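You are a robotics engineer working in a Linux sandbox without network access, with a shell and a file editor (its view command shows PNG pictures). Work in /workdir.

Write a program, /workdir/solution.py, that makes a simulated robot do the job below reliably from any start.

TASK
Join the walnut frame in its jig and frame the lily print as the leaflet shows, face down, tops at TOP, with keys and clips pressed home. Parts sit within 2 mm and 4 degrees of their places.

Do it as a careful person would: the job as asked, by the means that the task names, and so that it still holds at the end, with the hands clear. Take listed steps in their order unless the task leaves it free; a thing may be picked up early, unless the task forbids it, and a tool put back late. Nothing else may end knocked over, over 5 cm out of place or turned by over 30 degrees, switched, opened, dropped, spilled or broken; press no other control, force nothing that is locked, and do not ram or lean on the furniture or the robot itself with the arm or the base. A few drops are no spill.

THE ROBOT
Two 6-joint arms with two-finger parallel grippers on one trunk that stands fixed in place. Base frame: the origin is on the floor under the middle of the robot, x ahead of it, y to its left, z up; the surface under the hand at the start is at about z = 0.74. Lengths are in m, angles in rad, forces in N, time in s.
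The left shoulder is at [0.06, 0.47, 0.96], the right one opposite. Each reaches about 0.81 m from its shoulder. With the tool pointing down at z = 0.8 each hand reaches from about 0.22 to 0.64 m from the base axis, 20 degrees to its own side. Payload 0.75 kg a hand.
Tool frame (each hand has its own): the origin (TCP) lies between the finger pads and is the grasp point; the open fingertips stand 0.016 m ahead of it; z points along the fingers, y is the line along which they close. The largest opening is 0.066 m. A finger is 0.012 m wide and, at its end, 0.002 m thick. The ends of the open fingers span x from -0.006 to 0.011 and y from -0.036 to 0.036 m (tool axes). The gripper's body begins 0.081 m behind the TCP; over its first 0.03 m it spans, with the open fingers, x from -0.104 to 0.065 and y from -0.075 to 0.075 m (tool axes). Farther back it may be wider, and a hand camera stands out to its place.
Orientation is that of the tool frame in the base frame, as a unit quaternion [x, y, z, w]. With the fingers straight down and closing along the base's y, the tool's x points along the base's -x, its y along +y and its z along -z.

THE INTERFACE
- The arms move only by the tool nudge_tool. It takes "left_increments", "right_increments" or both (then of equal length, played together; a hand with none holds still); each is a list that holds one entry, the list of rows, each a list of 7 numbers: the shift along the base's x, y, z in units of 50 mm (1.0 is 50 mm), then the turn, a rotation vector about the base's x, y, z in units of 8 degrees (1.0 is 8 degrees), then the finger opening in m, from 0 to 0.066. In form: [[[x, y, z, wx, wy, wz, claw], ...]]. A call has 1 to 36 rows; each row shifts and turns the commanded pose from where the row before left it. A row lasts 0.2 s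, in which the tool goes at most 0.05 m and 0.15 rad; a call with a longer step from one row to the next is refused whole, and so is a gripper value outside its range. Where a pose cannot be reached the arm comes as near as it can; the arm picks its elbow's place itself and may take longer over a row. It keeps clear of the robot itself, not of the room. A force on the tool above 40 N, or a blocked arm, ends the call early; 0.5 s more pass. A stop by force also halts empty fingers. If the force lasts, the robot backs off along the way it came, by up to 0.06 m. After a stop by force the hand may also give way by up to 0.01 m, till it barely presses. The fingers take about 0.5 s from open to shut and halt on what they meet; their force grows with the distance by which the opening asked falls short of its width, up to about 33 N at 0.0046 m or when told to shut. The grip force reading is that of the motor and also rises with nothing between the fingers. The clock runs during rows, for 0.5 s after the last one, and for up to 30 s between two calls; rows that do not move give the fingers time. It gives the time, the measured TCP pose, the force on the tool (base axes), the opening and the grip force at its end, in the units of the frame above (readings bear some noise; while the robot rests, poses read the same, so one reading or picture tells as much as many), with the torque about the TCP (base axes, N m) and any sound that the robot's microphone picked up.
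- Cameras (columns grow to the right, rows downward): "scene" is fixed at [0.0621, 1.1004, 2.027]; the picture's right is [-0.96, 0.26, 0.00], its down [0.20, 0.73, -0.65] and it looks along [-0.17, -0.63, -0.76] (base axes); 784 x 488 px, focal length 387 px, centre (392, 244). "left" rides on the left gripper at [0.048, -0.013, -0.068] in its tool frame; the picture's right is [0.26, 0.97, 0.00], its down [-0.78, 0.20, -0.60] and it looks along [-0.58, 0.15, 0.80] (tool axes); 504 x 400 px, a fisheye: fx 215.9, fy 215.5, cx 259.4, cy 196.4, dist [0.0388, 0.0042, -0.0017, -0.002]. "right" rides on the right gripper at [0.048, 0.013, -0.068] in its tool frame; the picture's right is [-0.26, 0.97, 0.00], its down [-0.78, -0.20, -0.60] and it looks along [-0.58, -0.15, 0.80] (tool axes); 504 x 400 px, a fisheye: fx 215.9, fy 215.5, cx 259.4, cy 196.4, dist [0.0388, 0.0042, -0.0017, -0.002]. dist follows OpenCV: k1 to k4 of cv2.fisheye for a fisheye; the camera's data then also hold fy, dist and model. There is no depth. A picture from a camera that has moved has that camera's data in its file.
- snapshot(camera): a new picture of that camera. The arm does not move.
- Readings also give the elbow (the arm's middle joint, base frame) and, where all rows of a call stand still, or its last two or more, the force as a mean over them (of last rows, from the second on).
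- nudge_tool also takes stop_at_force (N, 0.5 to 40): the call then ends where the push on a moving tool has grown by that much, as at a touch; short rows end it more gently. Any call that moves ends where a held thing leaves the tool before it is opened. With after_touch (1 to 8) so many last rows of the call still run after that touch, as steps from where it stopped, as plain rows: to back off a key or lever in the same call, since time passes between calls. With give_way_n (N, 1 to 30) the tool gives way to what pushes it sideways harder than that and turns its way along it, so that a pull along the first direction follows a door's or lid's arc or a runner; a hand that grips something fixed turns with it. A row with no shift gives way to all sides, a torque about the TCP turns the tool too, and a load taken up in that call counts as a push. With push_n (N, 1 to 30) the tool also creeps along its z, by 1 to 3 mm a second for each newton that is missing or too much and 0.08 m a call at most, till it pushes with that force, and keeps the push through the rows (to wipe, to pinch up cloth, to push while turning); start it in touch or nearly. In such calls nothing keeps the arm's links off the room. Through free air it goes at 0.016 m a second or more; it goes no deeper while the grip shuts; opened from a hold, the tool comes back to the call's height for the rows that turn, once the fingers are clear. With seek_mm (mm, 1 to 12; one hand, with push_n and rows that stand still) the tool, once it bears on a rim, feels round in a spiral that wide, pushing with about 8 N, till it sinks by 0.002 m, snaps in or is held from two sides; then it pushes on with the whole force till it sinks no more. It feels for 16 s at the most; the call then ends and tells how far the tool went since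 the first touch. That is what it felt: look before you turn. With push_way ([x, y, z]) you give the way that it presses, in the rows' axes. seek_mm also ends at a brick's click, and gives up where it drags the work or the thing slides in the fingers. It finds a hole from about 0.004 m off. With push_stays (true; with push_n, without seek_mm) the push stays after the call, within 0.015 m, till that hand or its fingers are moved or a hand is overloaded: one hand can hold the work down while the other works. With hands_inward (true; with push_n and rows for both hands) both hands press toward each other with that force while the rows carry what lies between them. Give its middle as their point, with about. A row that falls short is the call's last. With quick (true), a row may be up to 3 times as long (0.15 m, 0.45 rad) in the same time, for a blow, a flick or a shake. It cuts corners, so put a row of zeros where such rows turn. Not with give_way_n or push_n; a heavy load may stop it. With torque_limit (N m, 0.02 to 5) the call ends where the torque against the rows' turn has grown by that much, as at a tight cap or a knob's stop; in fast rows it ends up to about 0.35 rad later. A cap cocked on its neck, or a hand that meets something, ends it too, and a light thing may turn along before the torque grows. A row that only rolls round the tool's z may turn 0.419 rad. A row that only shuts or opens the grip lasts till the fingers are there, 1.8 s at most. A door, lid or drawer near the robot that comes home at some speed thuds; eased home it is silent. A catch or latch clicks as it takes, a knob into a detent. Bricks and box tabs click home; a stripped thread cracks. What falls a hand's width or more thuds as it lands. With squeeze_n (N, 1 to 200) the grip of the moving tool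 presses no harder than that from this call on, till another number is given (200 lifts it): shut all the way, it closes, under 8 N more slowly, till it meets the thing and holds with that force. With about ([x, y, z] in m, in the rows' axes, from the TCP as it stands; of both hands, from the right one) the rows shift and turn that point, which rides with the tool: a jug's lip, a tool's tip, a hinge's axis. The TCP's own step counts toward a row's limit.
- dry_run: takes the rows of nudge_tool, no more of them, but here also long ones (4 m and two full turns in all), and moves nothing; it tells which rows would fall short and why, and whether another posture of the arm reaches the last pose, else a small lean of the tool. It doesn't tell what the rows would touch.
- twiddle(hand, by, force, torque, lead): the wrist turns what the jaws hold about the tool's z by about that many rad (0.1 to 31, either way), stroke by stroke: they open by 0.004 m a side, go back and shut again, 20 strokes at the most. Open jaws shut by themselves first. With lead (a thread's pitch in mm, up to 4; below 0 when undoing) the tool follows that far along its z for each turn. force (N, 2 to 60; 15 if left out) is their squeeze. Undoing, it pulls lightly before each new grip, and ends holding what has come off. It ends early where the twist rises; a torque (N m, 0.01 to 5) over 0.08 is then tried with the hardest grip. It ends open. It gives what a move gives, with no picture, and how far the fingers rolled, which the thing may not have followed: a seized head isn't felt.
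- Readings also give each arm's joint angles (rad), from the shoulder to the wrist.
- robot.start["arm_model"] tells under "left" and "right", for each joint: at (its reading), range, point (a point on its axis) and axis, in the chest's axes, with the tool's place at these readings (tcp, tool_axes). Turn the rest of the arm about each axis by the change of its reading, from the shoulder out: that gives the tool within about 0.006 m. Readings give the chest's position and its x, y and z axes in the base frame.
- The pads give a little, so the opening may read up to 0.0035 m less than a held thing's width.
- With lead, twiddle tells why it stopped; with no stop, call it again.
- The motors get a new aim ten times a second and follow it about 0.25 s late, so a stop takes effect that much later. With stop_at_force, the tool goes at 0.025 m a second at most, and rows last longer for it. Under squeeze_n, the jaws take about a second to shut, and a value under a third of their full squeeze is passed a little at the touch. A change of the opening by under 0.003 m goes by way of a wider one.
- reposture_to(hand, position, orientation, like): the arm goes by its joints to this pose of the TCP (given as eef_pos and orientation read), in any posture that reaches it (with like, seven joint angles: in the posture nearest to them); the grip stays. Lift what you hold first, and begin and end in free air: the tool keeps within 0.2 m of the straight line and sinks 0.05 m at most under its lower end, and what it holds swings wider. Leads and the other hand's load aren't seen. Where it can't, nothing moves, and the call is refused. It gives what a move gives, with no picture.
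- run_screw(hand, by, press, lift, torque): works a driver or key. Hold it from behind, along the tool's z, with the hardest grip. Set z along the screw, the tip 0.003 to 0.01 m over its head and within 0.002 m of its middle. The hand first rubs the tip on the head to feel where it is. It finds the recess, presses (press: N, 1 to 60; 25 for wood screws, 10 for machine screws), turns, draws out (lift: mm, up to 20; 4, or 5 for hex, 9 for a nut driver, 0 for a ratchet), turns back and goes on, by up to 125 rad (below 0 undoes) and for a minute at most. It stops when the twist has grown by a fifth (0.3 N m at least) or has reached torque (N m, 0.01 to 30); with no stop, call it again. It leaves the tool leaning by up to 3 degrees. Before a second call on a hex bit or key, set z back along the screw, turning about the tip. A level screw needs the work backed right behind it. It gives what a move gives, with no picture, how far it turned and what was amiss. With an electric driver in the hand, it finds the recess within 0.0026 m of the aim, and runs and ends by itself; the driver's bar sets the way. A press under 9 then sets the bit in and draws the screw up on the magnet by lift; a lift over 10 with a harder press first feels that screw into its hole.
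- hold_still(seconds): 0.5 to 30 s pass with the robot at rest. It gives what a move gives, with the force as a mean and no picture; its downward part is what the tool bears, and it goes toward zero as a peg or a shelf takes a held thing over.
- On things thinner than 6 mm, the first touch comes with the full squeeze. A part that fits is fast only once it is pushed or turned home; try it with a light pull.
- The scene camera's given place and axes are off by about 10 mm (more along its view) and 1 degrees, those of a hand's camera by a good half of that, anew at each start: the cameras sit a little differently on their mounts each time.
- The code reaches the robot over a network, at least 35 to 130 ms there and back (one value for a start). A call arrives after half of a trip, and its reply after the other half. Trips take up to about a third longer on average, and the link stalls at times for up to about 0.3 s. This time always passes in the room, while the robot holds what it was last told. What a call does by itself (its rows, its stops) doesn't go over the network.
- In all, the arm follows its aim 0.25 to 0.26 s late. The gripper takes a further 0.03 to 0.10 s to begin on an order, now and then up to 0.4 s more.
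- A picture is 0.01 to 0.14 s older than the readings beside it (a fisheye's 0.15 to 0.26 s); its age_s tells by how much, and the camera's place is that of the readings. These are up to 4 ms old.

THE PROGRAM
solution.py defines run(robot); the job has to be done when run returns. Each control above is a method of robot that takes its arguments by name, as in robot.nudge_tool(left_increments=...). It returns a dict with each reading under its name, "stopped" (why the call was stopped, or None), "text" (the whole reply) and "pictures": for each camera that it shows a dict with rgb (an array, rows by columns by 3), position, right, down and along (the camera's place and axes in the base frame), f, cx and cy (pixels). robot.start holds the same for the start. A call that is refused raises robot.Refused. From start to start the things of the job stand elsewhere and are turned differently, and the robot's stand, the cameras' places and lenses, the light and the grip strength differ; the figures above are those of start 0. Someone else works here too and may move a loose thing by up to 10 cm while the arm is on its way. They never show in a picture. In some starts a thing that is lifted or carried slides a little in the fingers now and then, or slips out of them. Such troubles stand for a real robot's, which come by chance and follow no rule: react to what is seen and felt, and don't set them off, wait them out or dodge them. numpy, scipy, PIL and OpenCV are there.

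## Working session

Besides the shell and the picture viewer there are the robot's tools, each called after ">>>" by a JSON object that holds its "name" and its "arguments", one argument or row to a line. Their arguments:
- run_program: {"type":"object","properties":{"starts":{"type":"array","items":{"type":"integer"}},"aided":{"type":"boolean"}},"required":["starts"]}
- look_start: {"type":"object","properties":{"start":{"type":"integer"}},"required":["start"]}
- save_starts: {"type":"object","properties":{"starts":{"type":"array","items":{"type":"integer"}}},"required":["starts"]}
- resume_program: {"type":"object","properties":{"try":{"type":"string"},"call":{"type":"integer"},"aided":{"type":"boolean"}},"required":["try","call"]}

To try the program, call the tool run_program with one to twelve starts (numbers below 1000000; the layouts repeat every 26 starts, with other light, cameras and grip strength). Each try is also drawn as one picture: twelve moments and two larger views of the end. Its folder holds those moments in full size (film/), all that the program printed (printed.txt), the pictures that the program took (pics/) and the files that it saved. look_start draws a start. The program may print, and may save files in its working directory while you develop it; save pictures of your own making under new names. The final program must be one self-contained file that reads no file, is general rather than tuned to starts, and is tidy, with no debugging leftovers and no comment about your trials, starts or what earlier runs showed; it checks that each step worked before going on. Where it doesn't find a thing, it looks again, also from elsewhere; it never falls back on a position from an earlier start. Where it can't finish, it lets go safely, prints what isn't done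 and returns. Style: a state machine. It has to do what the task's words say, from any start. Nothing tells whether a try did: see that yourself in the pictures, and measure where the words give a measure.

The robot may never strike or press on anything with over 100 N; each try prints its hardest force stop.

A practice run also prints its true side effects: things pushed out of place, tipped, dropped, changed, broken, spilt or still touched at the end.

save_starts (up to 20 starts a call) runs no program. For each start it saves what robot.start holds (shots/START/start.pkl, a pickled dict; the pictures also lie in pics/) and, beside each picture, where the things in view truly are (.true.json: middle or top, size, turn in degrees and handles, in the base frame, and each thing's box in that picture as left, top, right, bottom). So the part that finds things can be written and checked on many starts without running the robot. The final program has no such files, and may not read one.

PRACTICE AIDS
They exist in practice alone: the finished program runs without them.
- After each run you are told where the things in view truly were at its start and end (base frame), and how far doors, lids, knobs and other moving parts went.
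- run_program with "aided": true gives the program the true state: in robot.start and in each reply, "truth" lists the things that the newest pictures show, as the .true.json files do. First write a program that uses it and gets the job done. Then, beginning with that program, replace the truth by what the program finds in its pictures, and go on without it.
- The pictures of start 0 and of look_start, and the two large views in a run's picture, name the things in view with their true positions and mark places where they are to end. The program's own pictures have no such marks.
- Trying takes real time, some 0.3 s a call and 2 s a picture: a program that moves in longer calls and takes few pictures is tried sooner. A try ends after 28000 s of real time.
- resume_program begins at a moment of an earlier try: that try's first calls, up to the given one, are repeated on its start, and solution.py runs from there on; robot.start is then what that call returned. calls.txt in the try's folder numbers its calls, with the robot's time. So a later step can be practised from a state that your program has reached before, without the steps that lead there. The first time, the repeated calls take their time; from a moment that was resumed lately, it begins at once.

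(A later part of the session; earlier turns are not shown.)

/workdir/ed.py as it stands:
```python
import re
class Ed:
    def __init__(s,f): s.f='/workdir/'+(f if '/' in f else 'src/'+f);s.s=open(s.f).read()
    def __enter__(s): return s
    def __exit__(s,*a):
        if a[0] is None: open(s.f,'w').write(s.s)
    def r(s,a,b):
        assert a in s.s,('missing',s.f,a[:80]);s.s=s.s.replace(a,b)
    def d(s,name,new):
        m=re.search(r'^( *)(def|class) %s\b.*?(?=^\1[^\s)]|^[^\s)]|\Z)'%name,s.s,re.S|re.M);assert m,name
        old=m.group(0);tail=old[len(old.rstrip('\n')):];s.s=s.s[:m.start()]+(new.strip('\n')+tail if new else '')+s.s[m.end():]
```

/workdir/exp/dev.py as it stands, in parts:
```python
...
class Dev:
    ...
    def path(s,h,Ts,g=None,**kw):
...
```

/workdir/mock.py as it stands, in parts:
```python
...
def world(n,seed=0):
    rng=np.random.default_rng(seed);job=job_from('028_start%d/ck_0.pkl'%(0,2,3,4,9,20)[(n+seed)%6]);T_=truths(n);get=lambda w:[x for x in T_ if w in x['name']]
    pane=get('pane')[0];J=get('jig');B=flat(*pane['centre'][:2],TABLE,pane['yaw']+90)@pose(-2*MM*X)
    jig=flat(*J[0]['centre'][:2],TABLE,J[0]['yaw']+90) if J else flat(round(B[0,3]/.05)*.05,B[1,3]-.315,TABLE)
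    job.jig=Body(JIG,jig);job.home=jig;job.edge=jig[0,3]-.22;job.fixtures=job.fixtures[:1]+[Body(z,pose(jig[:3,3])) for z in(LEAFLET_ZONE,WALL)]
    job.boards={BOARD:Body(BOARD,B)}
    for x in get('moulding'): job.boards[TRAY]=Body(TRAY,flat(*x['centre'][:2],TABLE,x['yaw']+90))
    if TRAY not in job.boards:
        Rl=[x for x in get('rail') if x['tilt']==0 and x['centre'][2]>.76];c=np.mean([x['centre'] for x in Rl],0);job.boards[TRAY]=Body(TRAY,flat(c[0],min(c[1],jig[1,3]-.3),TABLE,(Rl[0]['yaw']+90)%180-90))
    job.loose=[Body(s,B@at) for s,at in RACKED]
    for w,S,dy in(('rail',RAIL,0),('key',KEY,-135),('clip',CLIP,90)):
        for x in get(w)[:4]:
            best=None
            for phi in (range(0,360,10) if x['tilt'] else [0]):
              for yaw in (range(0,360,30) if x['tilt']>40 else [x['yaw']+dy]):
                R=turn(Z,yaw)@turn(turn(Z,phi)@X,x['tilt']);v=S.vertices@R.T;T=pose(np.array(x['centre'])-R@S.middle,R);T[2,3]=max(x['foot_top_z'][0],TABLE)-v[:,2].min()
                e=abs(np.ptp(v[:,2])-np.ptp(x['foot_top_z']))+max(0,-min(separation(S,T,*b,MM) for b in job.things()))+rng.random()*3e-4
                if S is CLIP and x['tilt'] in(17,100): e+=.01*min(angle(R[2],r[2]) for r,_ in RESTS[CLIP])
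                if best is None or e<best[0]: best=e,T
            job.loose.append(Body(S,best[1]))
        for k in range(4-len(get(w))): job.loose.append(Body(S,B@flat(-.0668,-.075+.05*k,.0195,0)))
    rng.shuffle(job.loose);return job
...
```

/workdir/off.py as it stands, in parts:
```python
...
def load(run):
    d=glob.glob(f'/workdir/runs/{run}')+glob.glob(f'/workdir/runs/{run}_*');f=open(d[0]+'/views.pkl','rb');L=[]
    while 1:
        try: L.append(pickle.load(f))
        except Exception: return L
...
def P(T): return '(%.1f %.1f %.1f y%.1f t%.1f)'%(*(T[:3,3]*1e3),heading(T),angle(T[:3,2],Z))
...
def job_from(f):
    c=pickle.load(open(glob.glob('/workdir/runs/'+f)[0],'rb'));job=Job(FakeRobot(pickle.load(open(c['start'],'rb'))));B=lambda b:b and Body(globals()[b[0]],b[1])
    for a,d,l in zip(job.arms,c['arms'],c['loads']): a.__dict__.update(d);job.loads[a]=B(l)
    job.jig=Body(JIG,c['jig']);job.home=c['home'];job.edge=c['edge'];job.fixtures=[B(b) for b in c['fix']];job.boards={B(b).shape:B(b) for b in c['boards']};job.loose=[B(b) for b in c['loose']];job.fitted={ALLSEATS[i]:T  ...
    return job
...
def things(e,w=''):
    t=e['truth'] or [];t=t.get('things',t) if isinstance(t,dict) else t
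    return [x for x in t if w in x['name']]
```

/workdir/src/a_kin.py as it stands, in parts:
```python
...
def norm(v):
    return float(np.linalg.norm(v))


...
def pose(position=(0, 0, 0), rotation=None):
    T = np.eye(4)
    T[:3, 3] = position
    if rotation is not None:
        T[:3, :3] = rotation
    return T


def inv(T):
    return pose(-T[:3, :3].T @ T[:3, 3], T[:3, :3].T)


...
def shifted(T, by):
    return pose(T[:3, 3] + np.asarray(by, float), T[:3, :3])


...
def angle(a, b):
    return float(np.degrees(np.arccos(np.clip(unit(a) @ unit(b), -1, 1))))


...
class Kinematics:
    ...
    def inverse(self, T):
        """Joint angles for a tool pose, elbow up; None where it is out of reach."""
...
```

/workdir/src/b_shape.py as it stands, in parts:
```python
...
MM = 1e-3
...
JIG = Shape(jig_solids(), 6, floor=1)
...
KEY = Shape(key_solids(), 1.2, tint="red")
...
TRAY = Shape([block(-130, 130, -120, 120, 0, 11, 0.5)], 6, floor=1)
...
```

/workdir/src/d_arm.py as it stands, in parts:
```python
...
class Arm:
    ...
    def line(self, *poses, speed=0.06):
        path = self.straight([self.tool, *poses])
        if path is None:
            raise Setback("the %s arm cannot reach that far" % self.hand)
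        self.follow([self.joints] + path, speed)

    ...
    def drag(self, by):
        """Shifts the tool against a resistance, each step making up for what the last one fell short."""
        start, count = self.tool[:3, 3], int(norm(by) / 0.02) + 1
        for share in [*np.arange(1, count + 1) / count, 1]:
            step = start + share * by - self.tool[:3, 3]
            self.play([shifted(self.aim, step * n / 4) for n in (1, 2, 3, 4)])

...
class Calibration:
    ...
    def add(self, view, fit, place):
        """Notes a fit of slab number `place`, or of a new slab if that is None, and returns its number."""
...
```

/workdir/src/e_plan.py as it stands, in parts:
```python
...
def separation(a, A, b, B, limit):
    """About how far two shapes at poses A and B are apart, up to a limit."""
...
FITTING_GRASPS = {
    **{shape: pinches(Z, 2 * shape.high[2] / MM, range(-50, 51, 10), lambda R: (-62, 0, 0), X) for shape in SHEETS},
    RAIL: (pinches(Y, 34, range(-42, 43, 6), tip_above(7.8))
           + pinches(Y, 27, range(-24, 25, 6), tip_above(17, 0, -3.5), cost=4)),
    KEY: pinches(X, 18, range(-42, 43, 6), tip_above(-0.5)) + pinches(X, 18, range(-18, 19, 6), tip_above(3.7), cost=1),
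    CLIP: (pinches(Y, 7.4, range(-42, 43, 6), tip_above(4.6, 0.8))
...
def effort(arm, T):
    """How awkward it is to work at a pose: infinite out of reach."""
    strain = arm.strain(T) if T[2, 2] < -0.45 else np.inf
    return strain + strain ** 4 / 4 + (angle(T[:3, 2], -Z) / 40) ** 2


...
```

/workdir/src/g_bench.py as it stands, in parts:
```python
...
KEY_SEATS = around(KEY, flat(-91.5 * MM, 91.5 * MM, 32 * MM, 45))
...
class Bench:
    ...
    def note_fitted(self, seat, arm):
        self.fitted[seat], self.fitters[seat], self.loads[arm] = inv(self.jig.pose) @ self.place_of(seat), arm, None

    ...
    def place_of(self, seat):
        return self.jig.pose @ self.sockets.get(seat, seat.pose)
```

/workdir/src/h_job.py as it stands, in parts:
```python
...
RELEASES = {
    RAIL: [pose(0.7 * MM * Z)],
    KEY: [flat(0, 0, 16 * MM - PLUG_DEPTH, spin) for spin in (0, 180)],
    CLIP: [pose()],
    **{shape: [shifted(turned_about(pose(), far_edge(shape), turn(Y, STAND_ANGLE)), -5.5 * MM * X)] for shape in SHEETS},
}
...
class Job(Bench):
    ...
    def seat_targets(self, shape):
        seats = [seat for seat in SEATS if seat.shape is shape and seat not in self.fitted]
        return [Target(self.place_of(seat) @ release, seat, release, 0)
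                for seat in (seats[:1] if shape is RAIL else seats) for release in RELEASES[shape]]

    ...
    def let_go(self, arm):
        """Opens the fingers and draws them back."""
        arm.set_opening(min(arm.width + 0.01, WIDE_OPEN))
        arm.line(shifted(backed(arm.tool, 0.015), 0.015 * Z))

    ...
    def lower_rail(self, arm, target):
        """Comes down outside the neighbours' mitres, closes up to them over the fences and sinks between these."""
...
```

```bash
cd /workdir; cat > t88.py <<'E'
from off import *
job=job_from('036_start58/ck_7.pkl')
print(P(job.home),job.edge,JIG.low,JIG.high,TRAY.low,TRAY.high)
J0=job.jig.pose.copy();arm=job.right
for dx,dy in((0,0),(-7,0),(0,-7),(0,-14),(-7,-14),(-7,-34)):
    job.jig.pose=shifted(J0,(dx*MM,dy*MM,0))
    t=job.seat_targets(KEY)
    E=sorted((round(effort(arm,s.pose@g.tool),1),round(angle((s.pose@g.tool)[:3,2],-Z))) for s in t for g in FITTING_GRASPS[KEY])[:2]
    q=[arm.model.inverse(inv(arm.base)@s.pose@g.tool) for s in t for g in FITTING_GRASPS[KEY]]
    print(dx,dy,E,max([x[2] for x in q if x is not None],default=None),[round(1e3*separation(JIG,job.jig.pose,*b,.05)) for b in job.boards.values()])
E
python3 t88.py; for d in runs/03[3-6]_start*; do echo $d $(grep -h "PLAN KEY" $d/log.txt | grep -E "seat [0-9]" | awk '{print $11,$13,$17,"s"$19}' | tr '\n' '|'); done; sed -n '/^KEY = /,/^BOARD/p' src/b_shape.py
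```

```text
(557.6 -8.8 740.0 y0.3 t0.0) 0.3395686404396426 [-0.14 -0.14  0.  ] [0.14 0.14 0.03] [-0.13 -0.12  0.  ] [0.13 0.12 0.01]
0 0 [(inf, 0), (inf, 0)] 0.45275897441444113 [29, 50]
-7 0 [(np.float64(4.0), 12), (np.float64(4.0), 12)] 0.5597458791158916 [29, 50]
0 -7 [(np.float64(4.3), 12), (np.float64(4.3), 12)] 0.5574997669029774 [22, 50]
0 -14 [(np.float64(2.7), 12), (np.float64(2.7), 12)] 0.6381842059170795 [16, 50]
-7 -14 [(np.float64(1.7), 12), (np.float64(1.7), 12)] 0.7082317232643947 [17, 50]
-7 -34 [(np.float64(0.9), 6), (np.float64(0.9), 6)] 0.8656796674419243 [-3, 50]
runs/033_start10 left 0.32 6>6 s4|right 0.63 6>6 s7|right 0.74 6>6 s6|right 2.71 30>30 s5|
runs/033_start14 right 0.39 6>6 s7|left 0.55 5>6 s4|right 1.98 12>12 s6|right 4.4 36>36 s5|
runs/033_start15 left 0.33 6>6 s4|right 0.67 7>6 s7|right 0.85 7>6 s6|right 3.06 31>30 s5|
runs/033_start17 left 0.34 6>6 s4|right 0.83 12>12 s7|right 1.32 12>12 s6|right 3.37 36>36 s5|
runs/033_start19 left 1.64 14>12 s4|right 0.35 5>6 s7|right 0.32 1>0 s6|right 1.63 23>24 s5|
runs/033_start22 left 0.36 6>6 s4|right 1.04 13>12 s7|right 2.2 13>12 s6|right 5.37 37>36 s5|
runs/033_start25 left 0.44 6>6 s4|left 5.26 12>12 s5|right 1.07 12>12 s7|right 2.42 12>12 s6|
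runs/033_start4 left 0.67 6>6 s4|right 0.65 12>12 s7|right 1.13 12>12 s6|right 3.22 30>30 s5|
runs/033_start5 left 0.48 6>6 s4|right 1.11 12>12 s7|right 1.31 6>6 s6|right 4.18 36>36 s5|
runs/033_start7 left 0.42 0>0 s4|right 0.94 12>12 s7|right 1.57 12>12 s6|right 3.88 36>36 s5|
runs/033_start8 left 0.99 1>0 s4|right 0.44 6>6 s7|right 1.36 12>12 s6|right 3.88 36>36 s5|
runs/033_start9 left 0.63 6>6 s4|right 0.83 11>12 s7|right 1.1 12>12 s6|right 3.25 35>36 s5|
runs/034_start19
runs/035_start27
runs/035_start28 left 0.55 11>12 s4|right 0.34 6>6 s7|right 0.96 6>6 s6|right 3.67 36>36 s5|
runs/035_start32 left 1.59 1>0 s4|right 0.7 6>6 s7|right 11.76 43>42 s5|right 10.58 42>42 s5|
runs/035_start33 left 0.8 1>0 s4|right 0.79 12>12 s7|right 1.69 12>12 s6|right 3.99 36>36 s5|
runs/035_start37 left 2.01 5>6 s4|right 0.35 6>6 s7|right 0.7 7>6 s6|right 2.59 30>30 s5|
runs/035_start42 left 0.72 5>6 s4|right 0.95 12>12 s7|right 1.41 12>12 s6|right 3.53 36>36 s5|
runs/035_start44 left 0.67 11>12 s4|right 0.59 6>6 s7|right 0.66 7>6 s6|right 4.14 30>30 s5|right 4.73 25>24 s5|
runs/035_start45 left 1.38 6>6 s4|right 0.28 1>0 s7|right 0.65 6>6 s6|right 2.08 24>24 s5|
runs/035_start46 left 2.91 5>6 s4|right 0.67 12>12 s7|right 1.14 11>12 s6|right 3.15 30>30 s5|
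runs/035_start47 left 0.69 5>6 s4|right 0.67 13>12 s7|right 1.2 13>12 s6|right 3.57 36>36 s5|
runs/035_start49 left 0.39 6>6 s4|right 0.36 6>6 s7|right 1.69 12>12 s6|right 6.64 29>30 s5|right 7.03 30>30 s5|
runs/035_start50 left 0.34 6>6 s4|right 0.78 7>6 s7|right 4.97 13>12 s6|right 7.44 42>42 s5|
runs/036_start26 left 0.41 7>6 s4|right 0.67 6>6 s7|right 0.82 6>6 s6|right 2.93 30>30 s5|
runs/036_start27 left 0.83 8>6 s4|right 1.07 12>12 s7|right 1.26 6>6 s6|right 4.06 36>36 s5|
runs/036_start29 left 0.77 4>6 s4|right 0.67 6>6 s7|right 0.92 6>6 s6|right 3.08 30>30 s5|
runs/036_start31 left 0.48 6>6 s4|right 1.13 12>12 s7|right 1.5 6>6 s6|right 4.43 36>36 s5|
runs/036_start38
runs/036_start39 left 0.94 6>6 s4|right 0.81 12>12 s7|right 1.21 12>12 s6|right 3.29 36>36 s5|
runs/036_start40 left 0.57 6>6 s4|right 0.4 6>6 s7|right 2.5 13>12 s6|right 4.89 36>36 s5|
runs/036_start43 left 1.57 6>6 s4|right 1.05 11>12 s7|right 1.85 11>12 s6|right 3.61 36>36 s5|
runs/036_start48 left 0.36 6>6 s4|right 0.56 7>6 s7|right 3.15 19>18 s6|right 5.85 43>42 s5|
runs/036_start51 left 0.45 6>6 s4|right 1.01 13>12 s7|right 2.22 13>12 s6|right 5.36 43>42 s5|
runs/036_start58 left 0.28 0>0 s4|right 0.92 12>12 s7|right 9.75 42>42 s5|
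runs/036_start59 left 0.83 0>0 s4|right 0.38 7>6 s7|right 1.75 12>12 s6|right 4.15 36>36 s5|
KEY = Shape(key_solids(), 1.2, tint="red")
KEY_STUBS = [Shape([prism(BOW_TIE[BOW_TIE[:, 0] * side >= 0], 8, 8 + proud) for side in (1, -1)], 4, tint="red")
             for proud in (0.5, 3, 6, 9, 12)]
CLIP = Shape(clip_solids(), 1.2, tint="brass")
SOCKETS = {KEY: Shape([[(x, y, 8) for x, y in BOW_TIE if x * side >= 0] + [(0, 0, 7)] for side in (1, -1)],
                      1, floor=7.999, tint="dark"),
           CLIP: Shape([[(x, y, 0) for x, y in HOLE] + [(0, 0, -1)]], 0.6, floor=-0.001, tint="dark")}
BOARD = Shape(board_solids(), 6, floor=1)
```

```bash
cd /workdir; sed -n '95,215p' src/b_shape.py
```

```text
def block(x0, x1, y0, y1, z0, z1, chamfer=0.0):
    corners = prism([(x0, y0), (x1, y0), (x1, y1), (x0, y1)], z0, z1 - chamfer)
    if chamfer:
        corners += [(x, y, z1) for x in (x0 + chamfer, x1 - chamfer) for y in (y0 + chamfer, y1 - chamfer)]
    return corners


def arc(x, y, radius, degrees):
    return [(x + radius * np.cos(a), y + radius * np.sin(a)) for a in np.radians(degrees)]


def fourfold(figures):
    """The figures, each repeated at the four quarter turns about z."""
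    return [figure @ turn(Z, degrees)[:figure.shape[1], :figure.shape[1]]
            for figure in map(np.array, figures) for degrees in (0, 90, 180, 270)]


def jig_solids():
    """Base, middle platform and the four corner fences; TOP is on the -x side."""
    return [block(-135, 135, -135, 135, 0, 16, 1), block(-70.5, 70.5, -70.5, 70.5, 16, 23.3, 0.5),
            *fourfold([block(109, 121, -121, -46.5, 16, 30, 2.6), block(109, 121, 46.5, 121, 16, 30, 2.6)])]


def frame_solids():
    """The four rails as they lie in the jig."""
    return fourfold([prism([(outer, outer), (outer, -outer), (inner, inner), (inner, -inner)], 16, top)
                     for outer, inner, top in ((107.5, 80.5, 40), (80.5, 73.5, 31))])


def rail_solids():
    """A rail along x, back up, lip toward +y, with a half dovetail in each mitre."""
    along, inward = np.array([-1, 1]) / 2 ** 0.5, np.array([-1, -1]) / 2 ** 0.5
    waist = [np.array([91.5, -1]) + s * 3.2 * along for s in (-1, 1)]
    tail = [np.array([91.5, -1]) + s * 6.4 * along + 9.2 * inward for s in (-1, 1)]
    outer, wall, lip = (107.5, -17), (80.5, 10), (73.5, 17)
    mirror = np.array([-1, 1])
    solids = [prism([outer, wall, wall * mirror, outer * mirror], 0, 8),
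              prism([wall, lip, lip * mirror, wall * mirror], 0, 15),
              block(-tail[1][0], tail[1][0], -17, 10, 8, 24)]
    for side in (1, mirror):
        for outline in ([(tail[1][0], -17), (tail[0][0], -17), tail[0], tail[1]],
                        [(tail[0][0], -17), outer, waist[0], tail[0]],
                        [tail[1], waist[1], wall, (tail[1][0], 10)]):
            solids.append(prism(np.array(outline) * side, 8, 24))
    return solids


def key_solids():
    """A bow tie along x, about its middle, with a lead-in at its foot."""
    return [prism([(0, 3), (0, -3), (s * 8.85, 5.9), (s * 8.85, -5.9)], -5, 7.9)
            + [(0, 2.1, -7.9), (0, -2.1, -7.9), (s * 8.05, 4.9, -7.9), (s * 8.05, -4.9, -7.9)] for s in (1, -1)]


def clip_solids():
    """Plate with its tongue toward +x, grip block and pin, about the pin's root."""
    quarter, ring = np.linspace(0, 90, 4), np.arange(0, 360, 45)
    half = arc(-3.5, 2.3, 3.4, quarter + 90) + arc(20, 1.2, 3.8, quarter)
    return [prism(half + [(x, -y) for x, y in half], 0, 2.1), block(-5.7, 7.4, -3.7, 3.7, 2.1, 11.1),
            prism(arc(0, 0, 2.5, ring), -4.6, 0) + [(x, y, -7) for x, y in arc(0, 0, 1.3, ring)]]


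SLOTS = (0, 65, 130)


def board_solids():
    """The sheet board with its clip holder and the ribs of its three slots."""
    ribs = [block(slot + side - 5, slot + side + 5, -60, 60, 11, 33) for slot in SLOTS for side in (-7.1, 7.1)]
    return [block(-155, 155, -110, 110, 0, 11, 0.5), block(-88.3, -45.4, -95, 95, 11, 19.5, 0.5)] + ribs


def sheet(thickness):
    """A sheet lying face down, its top toward -x."""
    return Shape([block(-79.5, 79.5, -79.5, 79.5, -thickness / 2, thickness / 2)], 3, tint="new")


def finger_solids(side):
    """One finger of the shut gripper, in the tool frame."""
    blade = block(-1.3, 8.5, -0.2, 1.8, 16.3, 16.45) + [(-29, 7, -60), (-29, 20, -60), (23.5, 7, -60),
                                                       (20.5, 29, -45), (23.5, 29, -60)]
    root = [(x, y, z) for x, z in arc(20, -52, 11, (85, 60, 35, 10)) + [(31, -66)] for y in (8.5, 30.5)]
    root += [(-29, 7, -55), (-29, 6, -90), (-29, 33, -90)]
    return [np.array(solid) * (1, side, 1) for solid in (blade, root)]


JIG = Shape(jig_solids(), 6, floor=1)
HOLE = np.array(arc(0, 0, 2.65, range(0, 360, 15)))
BOW_TIE = np.array([(0, -3.1), (9.2, -6.2), (9.2, 6.2), (0, 3.1), (-9.2, 6.2), (-9.2, -6.2)])
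RAIL = Shape(rail_solids(), 2, floor=1, tint="walnut").with_rims([HOLE - (0, 3.5)], 24)
FRAME = Shape(frame_solids(), 4, floor=17, tint="walnut").with_rims(
    fourfold([HOLE + (94, 0), BOW_TIE @ turn(Z, 45)[:2, :2] + 91.5]), 40)
KEY = Shape(key_solids(), 1.2, tint="red")
KEY_STUBS = [Shape([prism(BOW_TIE[BOW_TIE[:, 0] * side >= 0], 8, 8 + proud) for side in (1, -1)], 4, tint="red")
             for proud in (0.5, 3, 6, 9, 12)]
CLIP = Shape(clip_solids(), 1.2, tint="brass")
SOCKETS = {KEY: Shape([[(x, y, 8) for x, y in BOW_TIE if x * side >= 0] + [(0, 0, 7)] for side in (1, -1)],
                      1, floor=7.999, tint="dark"),
           CLIP: Shape([[(x, y, 0) for x, y in HOLE] + [(0, 0, -1)]], 0.6, floor=-0.001, tint="dark")}
BOARD = Shape(board_solids(), 6, floor=1)
TRAY = Shape([block(-130, 130, -120, 120, 0, 11, 0.5)], 6, floor=1)
SHEETS = PANE, PRINT, BACK = sheet(2), sheet(3), sheet(3.5)
FINGERS = {side: Shape(finger_solids(side), 4) for side in (1, -1)}
PALM = Shape([block(-22, 22, -77, 77, -120, -80), block(-106, -22, -27, 27, -145, -96),
              block(22, 67, -32, 32, -105, -68), block(-35, 35, -35, 35, -235, -120)], 10)
TIP = np.array([3.6, 0, 16.45]) * MM
WIDE_OPEN = 0.066
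TABLE = 0.74


class Body:
    """A thing on the bench, or in a hand if its pose is given in the tool frame."""

    def __init__(self, shape, at):
        self.shape, self.pose = shape, at

    def __iter__(self):
        return iter((self.shape, self.pose))

    @property
    def middle(self):
        return apply(self.pose, self.shape.middle)
```

```bash
cd /workdir; cat > p13.py <<'E'
from ed import *
with Ed('h_job.py') as e:
    e.d('seat_rail','''    def jig_pull(self):
        """The shift that brings the jig within good reach, as far as the bench's edge and the things beside it allow."""
        nearest = max(0.42, self.edge + 0.12, self.home[0, 3] - 0.1)
        pull = np.minimum((nearest, -0.045, np.inf) - self.jig.pose[:3, 3], 0)
        while pull[1] < 0 and any(separation(JIG, shifted(self.jig.pose, share * pull), *body, 4 * MM) < 4 * MM
                                  for share in (0.5, 1) for body in self.things(self.jig)):
            pull[1] = min(pull[1] + 3 * MM, 0)
        return pull

    def seat_rail(self, arm, target):
        """Lays a rail into the jig; the first one also serves to draw the jig nearer."""
        self.lower_rail(arm, target)
        pull = np.zeros(3) if self.fitted else self.jig_pull()
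        if norm(pull) > 0.015:
            arm.drag(MM * Z + pull)
            self.jig.pose = shifted(self.jig.pose, pull)
            arm.line(shifted(arm.tool, 2 * MM * X), shifted(arm.tool, 2 * MM * X + 0.04 * Z))
            self.lower_rail(arm, target)
        self.note_fitted(target.seat, arm)
        self.let_go(arm)
''')
E
PYTHONPATH=. python3 p13.py; cat > t89.py <<'E'
from off import *
seen=set()
for d in sorted(glob.glob('runs/03[0-6]_*/ck_1.pkl'))[::-1]+sorted(glob.glob('runs/02[89]_*/ck_1.pkl'))[::-1]:
    r=d.split('/')[1];n=int(r.split('start')[1])%26
    if n in seen or not os.path.exists(d.replace('ck_1','ck_0')): continue
    seen.add(n)
    j1=job_from(r+'/ck_1.pkl');job=job_from(r+'/ck_0.pkl');job.edge=job.home[0,3]-.218
    job.loose=j1.loose
    p=job.jig_pull();h=job.jig.pose.copy();job.jig.pose=shifted(h,p+(5*MM,2*MM*(p[1]<-.002),0))
    E=[]
    for s in KEY_SEATS:
        E.append(min(effort(a,job.place_of(s)@rel@g.tool) for a in job.arms for rel in RELEASES[KEY] for g in FITTING_GRASPS[KEY]))
    print(n,r,(h[:2,3]*1e3).round(),'was',(j1.jig.pose[:2,3]*1e3).round(),'pull',(p*1e3).round(),np.round(E,1))
E
python3 t89.py | sort -n
```

```text
0 036_start26 [502. -68.] was [419. -69.] pull [-82.   0.   0.] [0.  1.4 0.2 0. ]
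1 036_start27 [555. -60.] was [457. -60.] pull [-98.   0.   0.] [0.  2.1 0.8 0. ]
2 035_start28 [556. -62.] was [455. -63.] pull [-98.   0.   0.] [0.1 1.8 0.7 0. ]
3 036_start29 [451. -66.] was [424. -68.] pull [-31.   0.   0.] [0.  1.4 0.3 0. ]
4 033_start4 [504.  -6.] was [421. -39.] pull [-84. -39.   0.] [0.  1.6 0.3 0. ]
5 036_start31 [555. -63.] was [455. -62.] pull [-98.   0.   0.] [0.1 2.3 1.  0. ]
6 036_start58 [558.  -9.] was [461.  -7.] pull [-98. -33.   0.] [0.  2.5 1.6 0. ]
7 036_start59 [548. -64.] was [453. -67.] pull [-98.   0.   0.] [0.  2.1 0.8 0. ]
8 033_start8 [548. -72.] was [436. -70.] pull [-98.   0.   0.] [0.1 2.2 0.9 0. ]
9 033_start9 [496. -70.] was [422. -70.] pull [-76.   0.   0.] [0.  1.5 0.4 0. ]
10 033_start10 [502. -69.] was [422. -69.] pull [-82.   0.   0.] [0.  1.4 0.2 0. ]
11 035_start37 [502. -66.] was [421. -65.] pull [-82.   0.   0.] [0.  1.2 0.2 0. ]
12 036_start38 [ 499. -119.] was [ 420. -118.] pull [-79.   0.   0.] [0.  0.8 0.1 0. ]
13 036_start39 [497. -69.] was [424. -71.] pull [-77.   0.   0.] [0.  1.4 0.4 0. ]
14 036_start40 [549. -65.] was [455. -64.] pull [-98.   0.   0.] [0.  2.4 1.  0. ]
15 033_start15 [495. -71.] was [419. -72.] pull [-75.   0.   0.] [0.  1.4 0.3 0. ]
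16 035_start42 [541. -76.] was [438. -76.] pull [-98.   0.   0.] [0.  1.9 0.7 0. ]
17 036_start43 [556. -62.] was [454. -58.] pull [-98.   0.   0.] [0.1 2.  0.8 0. ]
18 035_start44 [501. -66.] was [415. -64.] pull [-81.   0.   0.] [0.  1.3 0.2 0. ]
19 035_start45 [ 548. -117.] was [ 447. -117.] pull [-98.   0.   0.] [0.1 1.  0.2 0. ]
20 035_start46 [450. -63.] was [424. -66.] pull [-30.   0.   0.] [0.  1.4 0.3 0. ]
21 035_start47 [499. -16.] was [417. -40.] pull [-79. -29.   0.] [0.  1.7 0.4 0. ]
22 036_start48 [545. -20.] was [446. -43.] pull [-98. -25.   0.] [0.  2.9 2.  0. ]
23 035_start49 [549. -68.] was [457. -68.] pull [-98.   0.   0.] [0.1 1.9 0.7 0. ]
24 035_start50 [549. -18.] was [445. -19.] pull [-98. -21.   0.] [0.  3.2 2.4 0. ]
25 036_start51 [497. -20.] was [419. -22.] pull [-77. -16.   0.] [0.  2.5 0.7 0. ]
```

```bash
cd /workdir; PYTHONPATH=. python3 - <<'E'
from ed import *
with Ed('h_job.py') as e:
    e.r('''        nearest = max(0.42, self.edge + 0.12, self.home[0, 3] - 0.1)
        pull = np.minimum((nearest, -0.045, np.inf) - self.jig.pose[:3, 3], 0)
''','''        best = np.maximum((max(0.42, self.edge + 0.12), -0.045, np.inf), self.home[:3, 3] - (0.1, 0.036, 0))
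        pull = np.minimum(best - self.jig.pose[:3, 3], 0)
''')
E
awk '$1>=300 && $1<=760' runs/036_start38/log.txt | cut -c1-200 | head -150; cat exp/e12.py exp/skip.py exp/todo.py
```

```text
 307 c181 v51   settle 7 [0.4 3.  1.7]
 307 c182 v52   misfit [3.8 -0.8 1.8|-0.5 2.4 0.0]
 314 c186 v53   f65 track_jig JIG 0.7 146 [0.9 0.1 -0.0|-0.0 0.0 0.1]
 314 c186 v53   f66 check_rail RAIL 0.59 327 [1.1 -1.7 0.0|-0.0 -0.0 1.6]
 314 c187 v53 CHECKPOINT 3 187
 320 c191 v55   f67 study RAIL 0.75 738 [-0.4 -0.3 0.5|-0.3 0.2 0.1]
 320 c191 v55 PLAN RAIL (548.1 -375.3 748.7 y-5.3 t0.3) right cost 0.28 w 34/50 lean 0>0 seat 3 0.2s
 323 c194 v56   f68 <lambda> RAIL 0.8 311 [-0.2 -0.1 0.4|0.5 -0.1 0.1]
 330 c198 v56   grip 33.7
 335 c201 v56 TEXT stopped in row 10 (right hand): the held thing left the tool; the commanded pose is now the measured one stopped in row 10 (right hand): the held thing left the tool; the commanded 
 335 c201 v56 SETBACK the right arm was stopped on its way ['play', '_pl', 'follow']
 336 c203 v56 SETBACK a part has slipped out of the fingers ['check_hold', 'recover', 'run']
 346 c211 v59 FOUND RAIL [[490, -356, 760]]
 357 c217 v62   f74 study RAIL 0.52 1074 [0.7 -5.6 -4.5|-9.3 -64.1 -167.5]
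 357 c217 v62 PLAN RAIL (490.2 -364.4 743.6 y-8.2 t26.4) right cost 5.07 w 27/37 lean 26>0 seat 3 0.9s
 368 c221 v63   f75 <lambda> RAIL 0.48 310 [0.6 -1.3 -0.2|-0.4 0.0 -0.1]
 373 c224 v63   grip 23.4
 379 c228 v64   f76 track_jig JIG 0.7 87 [-1.7 0.1 -0.1|-0.0 0.0 -0.1]
 381 c230 v65   f77 track_jig JIG 0.78 129 [0.3 -0.0 -0.0|-0.0 0.0 0.2]
 397 c241 v65   settle 7 [2.3 0.7 4.6]
 397 c242 v66   misfit [1.5 1.2 5.3|0.4 -9.2 -1.1]
 401 c245 v67   f78 track_jig JIG 0.84 73 [0.1 0.5 0.0|0.0 0.0 0.0]
 404 c247 v68   f79 track_jig JIG 0.86 117 [0.2 0.1 0.0|-0.0 0.0 0.0]
 411 c252 v69   misfit [0.4 0.8 11.6|0.5 2.0 0.8]
 415 c255 v70   f80 track_jig JIG 0.84 68 [0.1 0.2 -0.0|-0.0 0.0 0.0]
 418 c257 v71   f81 track_jig JIG 0.86 105 [0.1 -0.0 0.0|-0.0 0.0 -0.0]
 426 c263 v72   misfit [-2.1 -2.2 4.3|-0.2 -8.3 -0.4]
 431 c266 v73   f82 track_jig JIG 0.82 78 [-0.3 -0.8 0.0|0.0 0.0 -0.1]
 434 c268 v74   f83 track_jig JIG 0.8 100 [-0.0 0.1 0.0|-0.0 0.0 0.1]
 449 c279 v74   settle 7 [1.9 1.1 4.4]
 449 c280 v75   misfit [-9.1 -0.4 10.2|0.6 -8.2 -0.3]
 451 c281 v75 SETBACK a rail does not sink into the jig ['lower_rail', 'seat_rail', 'place']
 477 c297 v78   f84 study RAIL 0.49 1152 [15.6 -2.5 -20.0|-5.4 -0.4 -2.0]
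 477 c297 v78 PLAN RAIL (424.2 -212.9 759.9 y-2.3 t9.8) right cost 0.72 w 34/40 lean 5>6 seat 3 0.5s
 482 c300 v79   f85 <lambda> RAIL 0.44 313 [-1.4 -0.4 0.4|1.0 0.4 1.6]
 499 c313 v79   settle 7 [ 2.  -4.8 -0.2]
 500 c314 v79   grip 34.7
 504 c317 v80   f86 track_jig JIG 0.51 40 [0.6 1.9 0.0|-0.0 0.0 0.2]
 507 c319 v81   f87 track_jig JIG 0.74 48 [0.0 0.4 0.0|0.0 0.0 -0.1]
 519 c328 v81   settle 7 [ 1.7 -0.2  1.1]
 521 c330 v82   misfit [9.2 -1.8 13.1|0.5 5.6 -0.6]
 526 c333 v83   f88 track_jig JIG 0.85 29 [0.9 0.2 0.0|0.0 -0.0 -0.2]
 528 c335 v84   f89 track_jig JIG 0.85 29 [-0.0 0.0 -0.0|0.0 -0.0 -0.0]
 537 c341 v85 SETBACK a part is not in the fingers as it should be ['track_load', '_tl2', 'misfit']
 557 c357 v88   f90 study RAIL 0.34 1091 [-3.0 -1.6 -6.8|-5.8 1.9 0.4]
 557 c357 v88 SETBACK a part is not where it was ['study', 'fetch', 'pick']
 568 c365 v91 FOUND RAIL []
 568 c365 v91 SETBACK a rail is not to be found ['search', 'run', 'run']
 584 c375 v95 FOUND RAIL [[492, -203, 770]]
 596 c381 v98   f102 study RAIL 0.14 1121 [-2.4 4.1 6.4|-33.4 -44.3 -169.8]
 596 c381 v98 SETBACK a part is not where it was ['study', 'fetch', 'pick']
 606 c389 v101 FOUND RAIL [[457, -218, 780]]
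 616 c395 v104   f106 study RAIL 0.43 860 [0.8 -0.6 6.2|-5.7 1.3 -0.2]
 616 c395 v104 SETBACK a part is not where it was ['study', 'fetch', 'pick']
 628 c403 v107 FOUND RAIL []
 628 c403 v107 SETBACK a rail is not to be found ['search', 'run', 'run']
 642 c411 v110 FOUND RAIL [[338, -212, 760]]
 653 c417 v113   f118 study RAIL 0.33 1101 [7.5 -11.3 -1.1|25.8 129.1 -121.6]
 653 c417 v113 SETBACK a part is not where it was ['study', 'fetch', 'pick']
 663 c425 v116 FOUND RAIL [[425, -225, 788]]
 675 c431 v119   f126 study RAIL 0.4 1060 [1.6 -19.4 -35.9|-12.1 -62.8 168.2]
 675 c431 v119 SETBACK a part is not where it was ['study', 'fetch', 'pick']
 687 c439 v122 FOUND RAIL [[449, -213, 778]]
 700 c445 v125   f133 study RAIL 0.57 798 [-2.8 -5.2 0.8|0.2 -0.7 -0.6]
 700 c445 v125 PLAN RAIL (445.9 -224.2 767.8 y-8.5 t27.6) right cost 1.04 w 34/50 lean 28>6 seat 3 0.4s
 709 c448 v126   f134 <lambda> RAIL 0.41 310 [-4.8 -8.0 0.2|0.3 -0.4 0.1]
 709 c448 v126 SETBACK a part has been moved ['grip', 'fetch', 'pick']
 723 c456 v129   f135 study RAIL 0.5 1087 [-0.3 0.5 -17.3|4.5 -0.8 0.2]
 723 c456 v129 PLAN RAIL (445.6 -223.7 750.5 y-8.4 t23.0) right cost 4.89 w 27/37 lean 23>0 seat 3 0.9s
 733 c459 v130   f136 <lambda> RAIL 0.36 317 [-10.9 -1.1 1.7|0.6 0.3 0.1]
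 733 c459 v130 SETBACK a part has been moved ['grip', 'fetch', 'pick']
 739 c461 v131   f137 track_jig JIG 0.5 305 [0.3 -0.1 -0.0|0.0 0.0 0.2]

def wrap(cls,name,f):
    o=getattr(cls,name)
    def w(s,*a,**k):
        r=o(s,*a,**k);f(s,r,*a);return r
    setattr(cls,name,w)
wrap(Job,'misfit',lambda s,r,*a:note('  misfit',D(r,pose())))
wrap(Job,'touch',lambda s,r,*a:note('  touch',r*1e3))
wrap(Job,'note_parts',lambda s,r,S,v:note('FOUND',NAMES[S],[np.round(b.middle*1e3).astype(int).tolist() for b in s.loose if b.shape is S]))
_tl=Job.track_load
def _tl2(s,arm,view):
    ld=s.loads[arm];g=view.tool@ld.pose
    try: _tl(s,arm,view)
    finally:
        if ld.shape is not RAIL:
            class f: pose=view.tool@ld.pose;score=view.overlap(ld.shape,pose);count=0
            logfit('track_load',ld.shape,g,[view],f)
Job.track_load=_tl2
_fe=Arm.feel_in
def _fe2(s,T,*a):
    c=STATE['calls'];r=_fe(s,T,*a);note('  feel',r,STATE['calls']-c,D(s.tool,T));return r
Arm.feel_in=_fe2
def _sb(s,m): Exception.__init__(s,m);note('SETBACK',m,[sys._getframe(i).f_code.co_name for i in(1,2,3)])
Setback.__init__=_sb
def _ck(s,n): a=s.job.left;a.play([a.aim]);save(s.job,n)
wrap(Framer,'secure',lambda s,r:_ck(s,str(len(s.secured))))
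wrap(Framer,'survey',lambda s,r:_ck(s,'0'))
def run(robot):
    job,res=make(robot,Job);f=Framer(robot,job)
    if res: f.calibrated=list(job.arms);f.secured=list(job.fitted)
    SEATS[:]=[s for S in TODO for s in ALLSEATS if s.shape is S]
    try: f.run(State.CHOOSE if res else State.CALIBRATE)
    except Exception as e: note('CRASH',traceback.format_exc()[-700:]);print(repr(e))
    note('END',len(f.secured))

PATIENCE=13
_gu=Framer.give_up
def _skip(s):
    bad=next((x for x in s.job.fitted if x not in s.secured),None);S=s.wanted()
    if S is RAIL or STATE['t']>2300 or STATE.get('skips',0)>3 or s.job.unexplored or not(S or bad): return _gu(s)
    STATE['skips']=STATE.get('skips',0)+1;s.attempts=0;note('SKIP',NAMES[bad.shape if bad else S])
    if bad: s.secured.append(bad)
    else: SEATS[:]=[x for x in SEATS if x.shape is not S or x in s.job.fitted]
    if s.carrier(): s.job.put_down(s.carrier())
    return State.CHOOSE
Framer.give_up=_skip
_ch=Framer.choose
Framer.choose=lambda s:State.RETURN_JIG if STATE['t']>2200 else _ch(s)
TODO=(RAIL,KEY,PANE,PRINT,BACK,CLIP)
```

```bash
cd /workdir; cat sf.py; python3 - <<'E'
from off import *
L=load('036_start38')
for i in (56,59,62,63,64,65,66,69,72,75,78,79,80,82,85,88):
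    print(i,round(L[i]['t']),[(np.round(np.array(x['centre'])*1e3).astype(int).tolist(),x['yaw'],x['tilt'],x['foot_top_z']) for x in things(L[i],'rail') if abs(x['centre'][2]-.769)>.002 or x['centre'][1]<-.19])
E
python3 sf.py 036_start38 1 3 74 75 v64 v66
```

```text
from off import *
# usage: sf.py run scale cols fit[+fit]... (v12 = bare view; suffix z = zoom)
def fits(run):
    f=open(glob.glob(f'runs/{run}')[0]+'/fits.pkl','rb');L=[]
    while 1:
        try: L.append(pickle.load(f))
        except Exception: return L
if __name__=='__main__':
    run=sys.argv[1];L=load(run);F=fits(run);sc=float(sys.argv[2]);ims=[];size=(int(504*sc),int(400*sc))
    for a in sys.argv[4:]:
        if '_' in a: run=a;L=load(run);F=fits(run);continue
        z=1+a.count('z');a=a.replace('z','')
        if a[0]=='v': v=view(L[int(a[1:])]);ims.append(draw(v,[],sc*z,size,apply(v.tool,TIP),text=a) if z>1 else draw(v,[],sc,text=a)[:size[1],:size[0]]);continue
        fs=[F[int(i)] for i in a.split('+')];v=view(L[fs[0]['views'][-1]]);B=[(globals()[f['shape']] if f['shape'] else SOCKETS[KEY if f['pose'][2,3]<.776 else CLIP],f['pose']) for f in fs]
        ims.append(draw(v,B,sc*z,size if z>1 else None,text=a)[:size[1],:size[0]])
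    grid(ims,int(sys.argv[3]))
56 323 [([549, -372, 763], -5.0, 0, [0.751, 0.775]), ([512, -120, 772], 89.0, 3, [0.756, 0.788])]
59 346 [([512, -354, 768], -8.0, 90, [0.751, 0.785]), ([512, -120, 772], 89.0, 3, [0.756, 0.788])]
62 357 [([512, -354, 768], -8.0, 90, [0.751, 0.785]), ([512, -120, 772], 89.0, 3, [0.756, 0.788])]
63 368 [([512, -354, 768], -8.0, 90, [0.751, 0.785]), ([512, -120, 772], 89.0, 3, [0.756, 0.788])]
64 379 [([438, -210, 866], 0.0, 91, [0.848, 0.884]), ([512, -120, 772], 89.0, 3, [0.756, 0.788])]
65 381 [([438, -213, 815], -1.0, 91, [0.797, 0.833]), ([512, -120, 772], 89.0, 3, [0.756, 0.788])]
66 397 [([439, -211, 789], -2.0, 91, [0.757, 0.82])]
69 411 [([440, -211, 798], -1.0, 91, [0.781, 0.815])]
72 426 [([437, -213, 789], -1.0, 90, [0.757, 0.82])]
75 449 [([439, -213, 789], -1.0, 91, [0.757, 0.82])]
78 477 [([438, -215, 788], -2.0, 97, [0.757, 0.82])]
79 482 [([438, -215, 788], -2.0, 97, [0.757, 0.82])]
80 504 [([448, -208, 850], -3.0, 151, [0.799, 0.9])]
82 521 [([438, -209, 793], 1.0, 180, [0.781, 0.805])]
85 537 [([431, -207, 794], 0.0, 176, [0.781, 0.807])]
88 557 [([430, -221, 785], -9.0, 115, [0.762, 0.809])]
```

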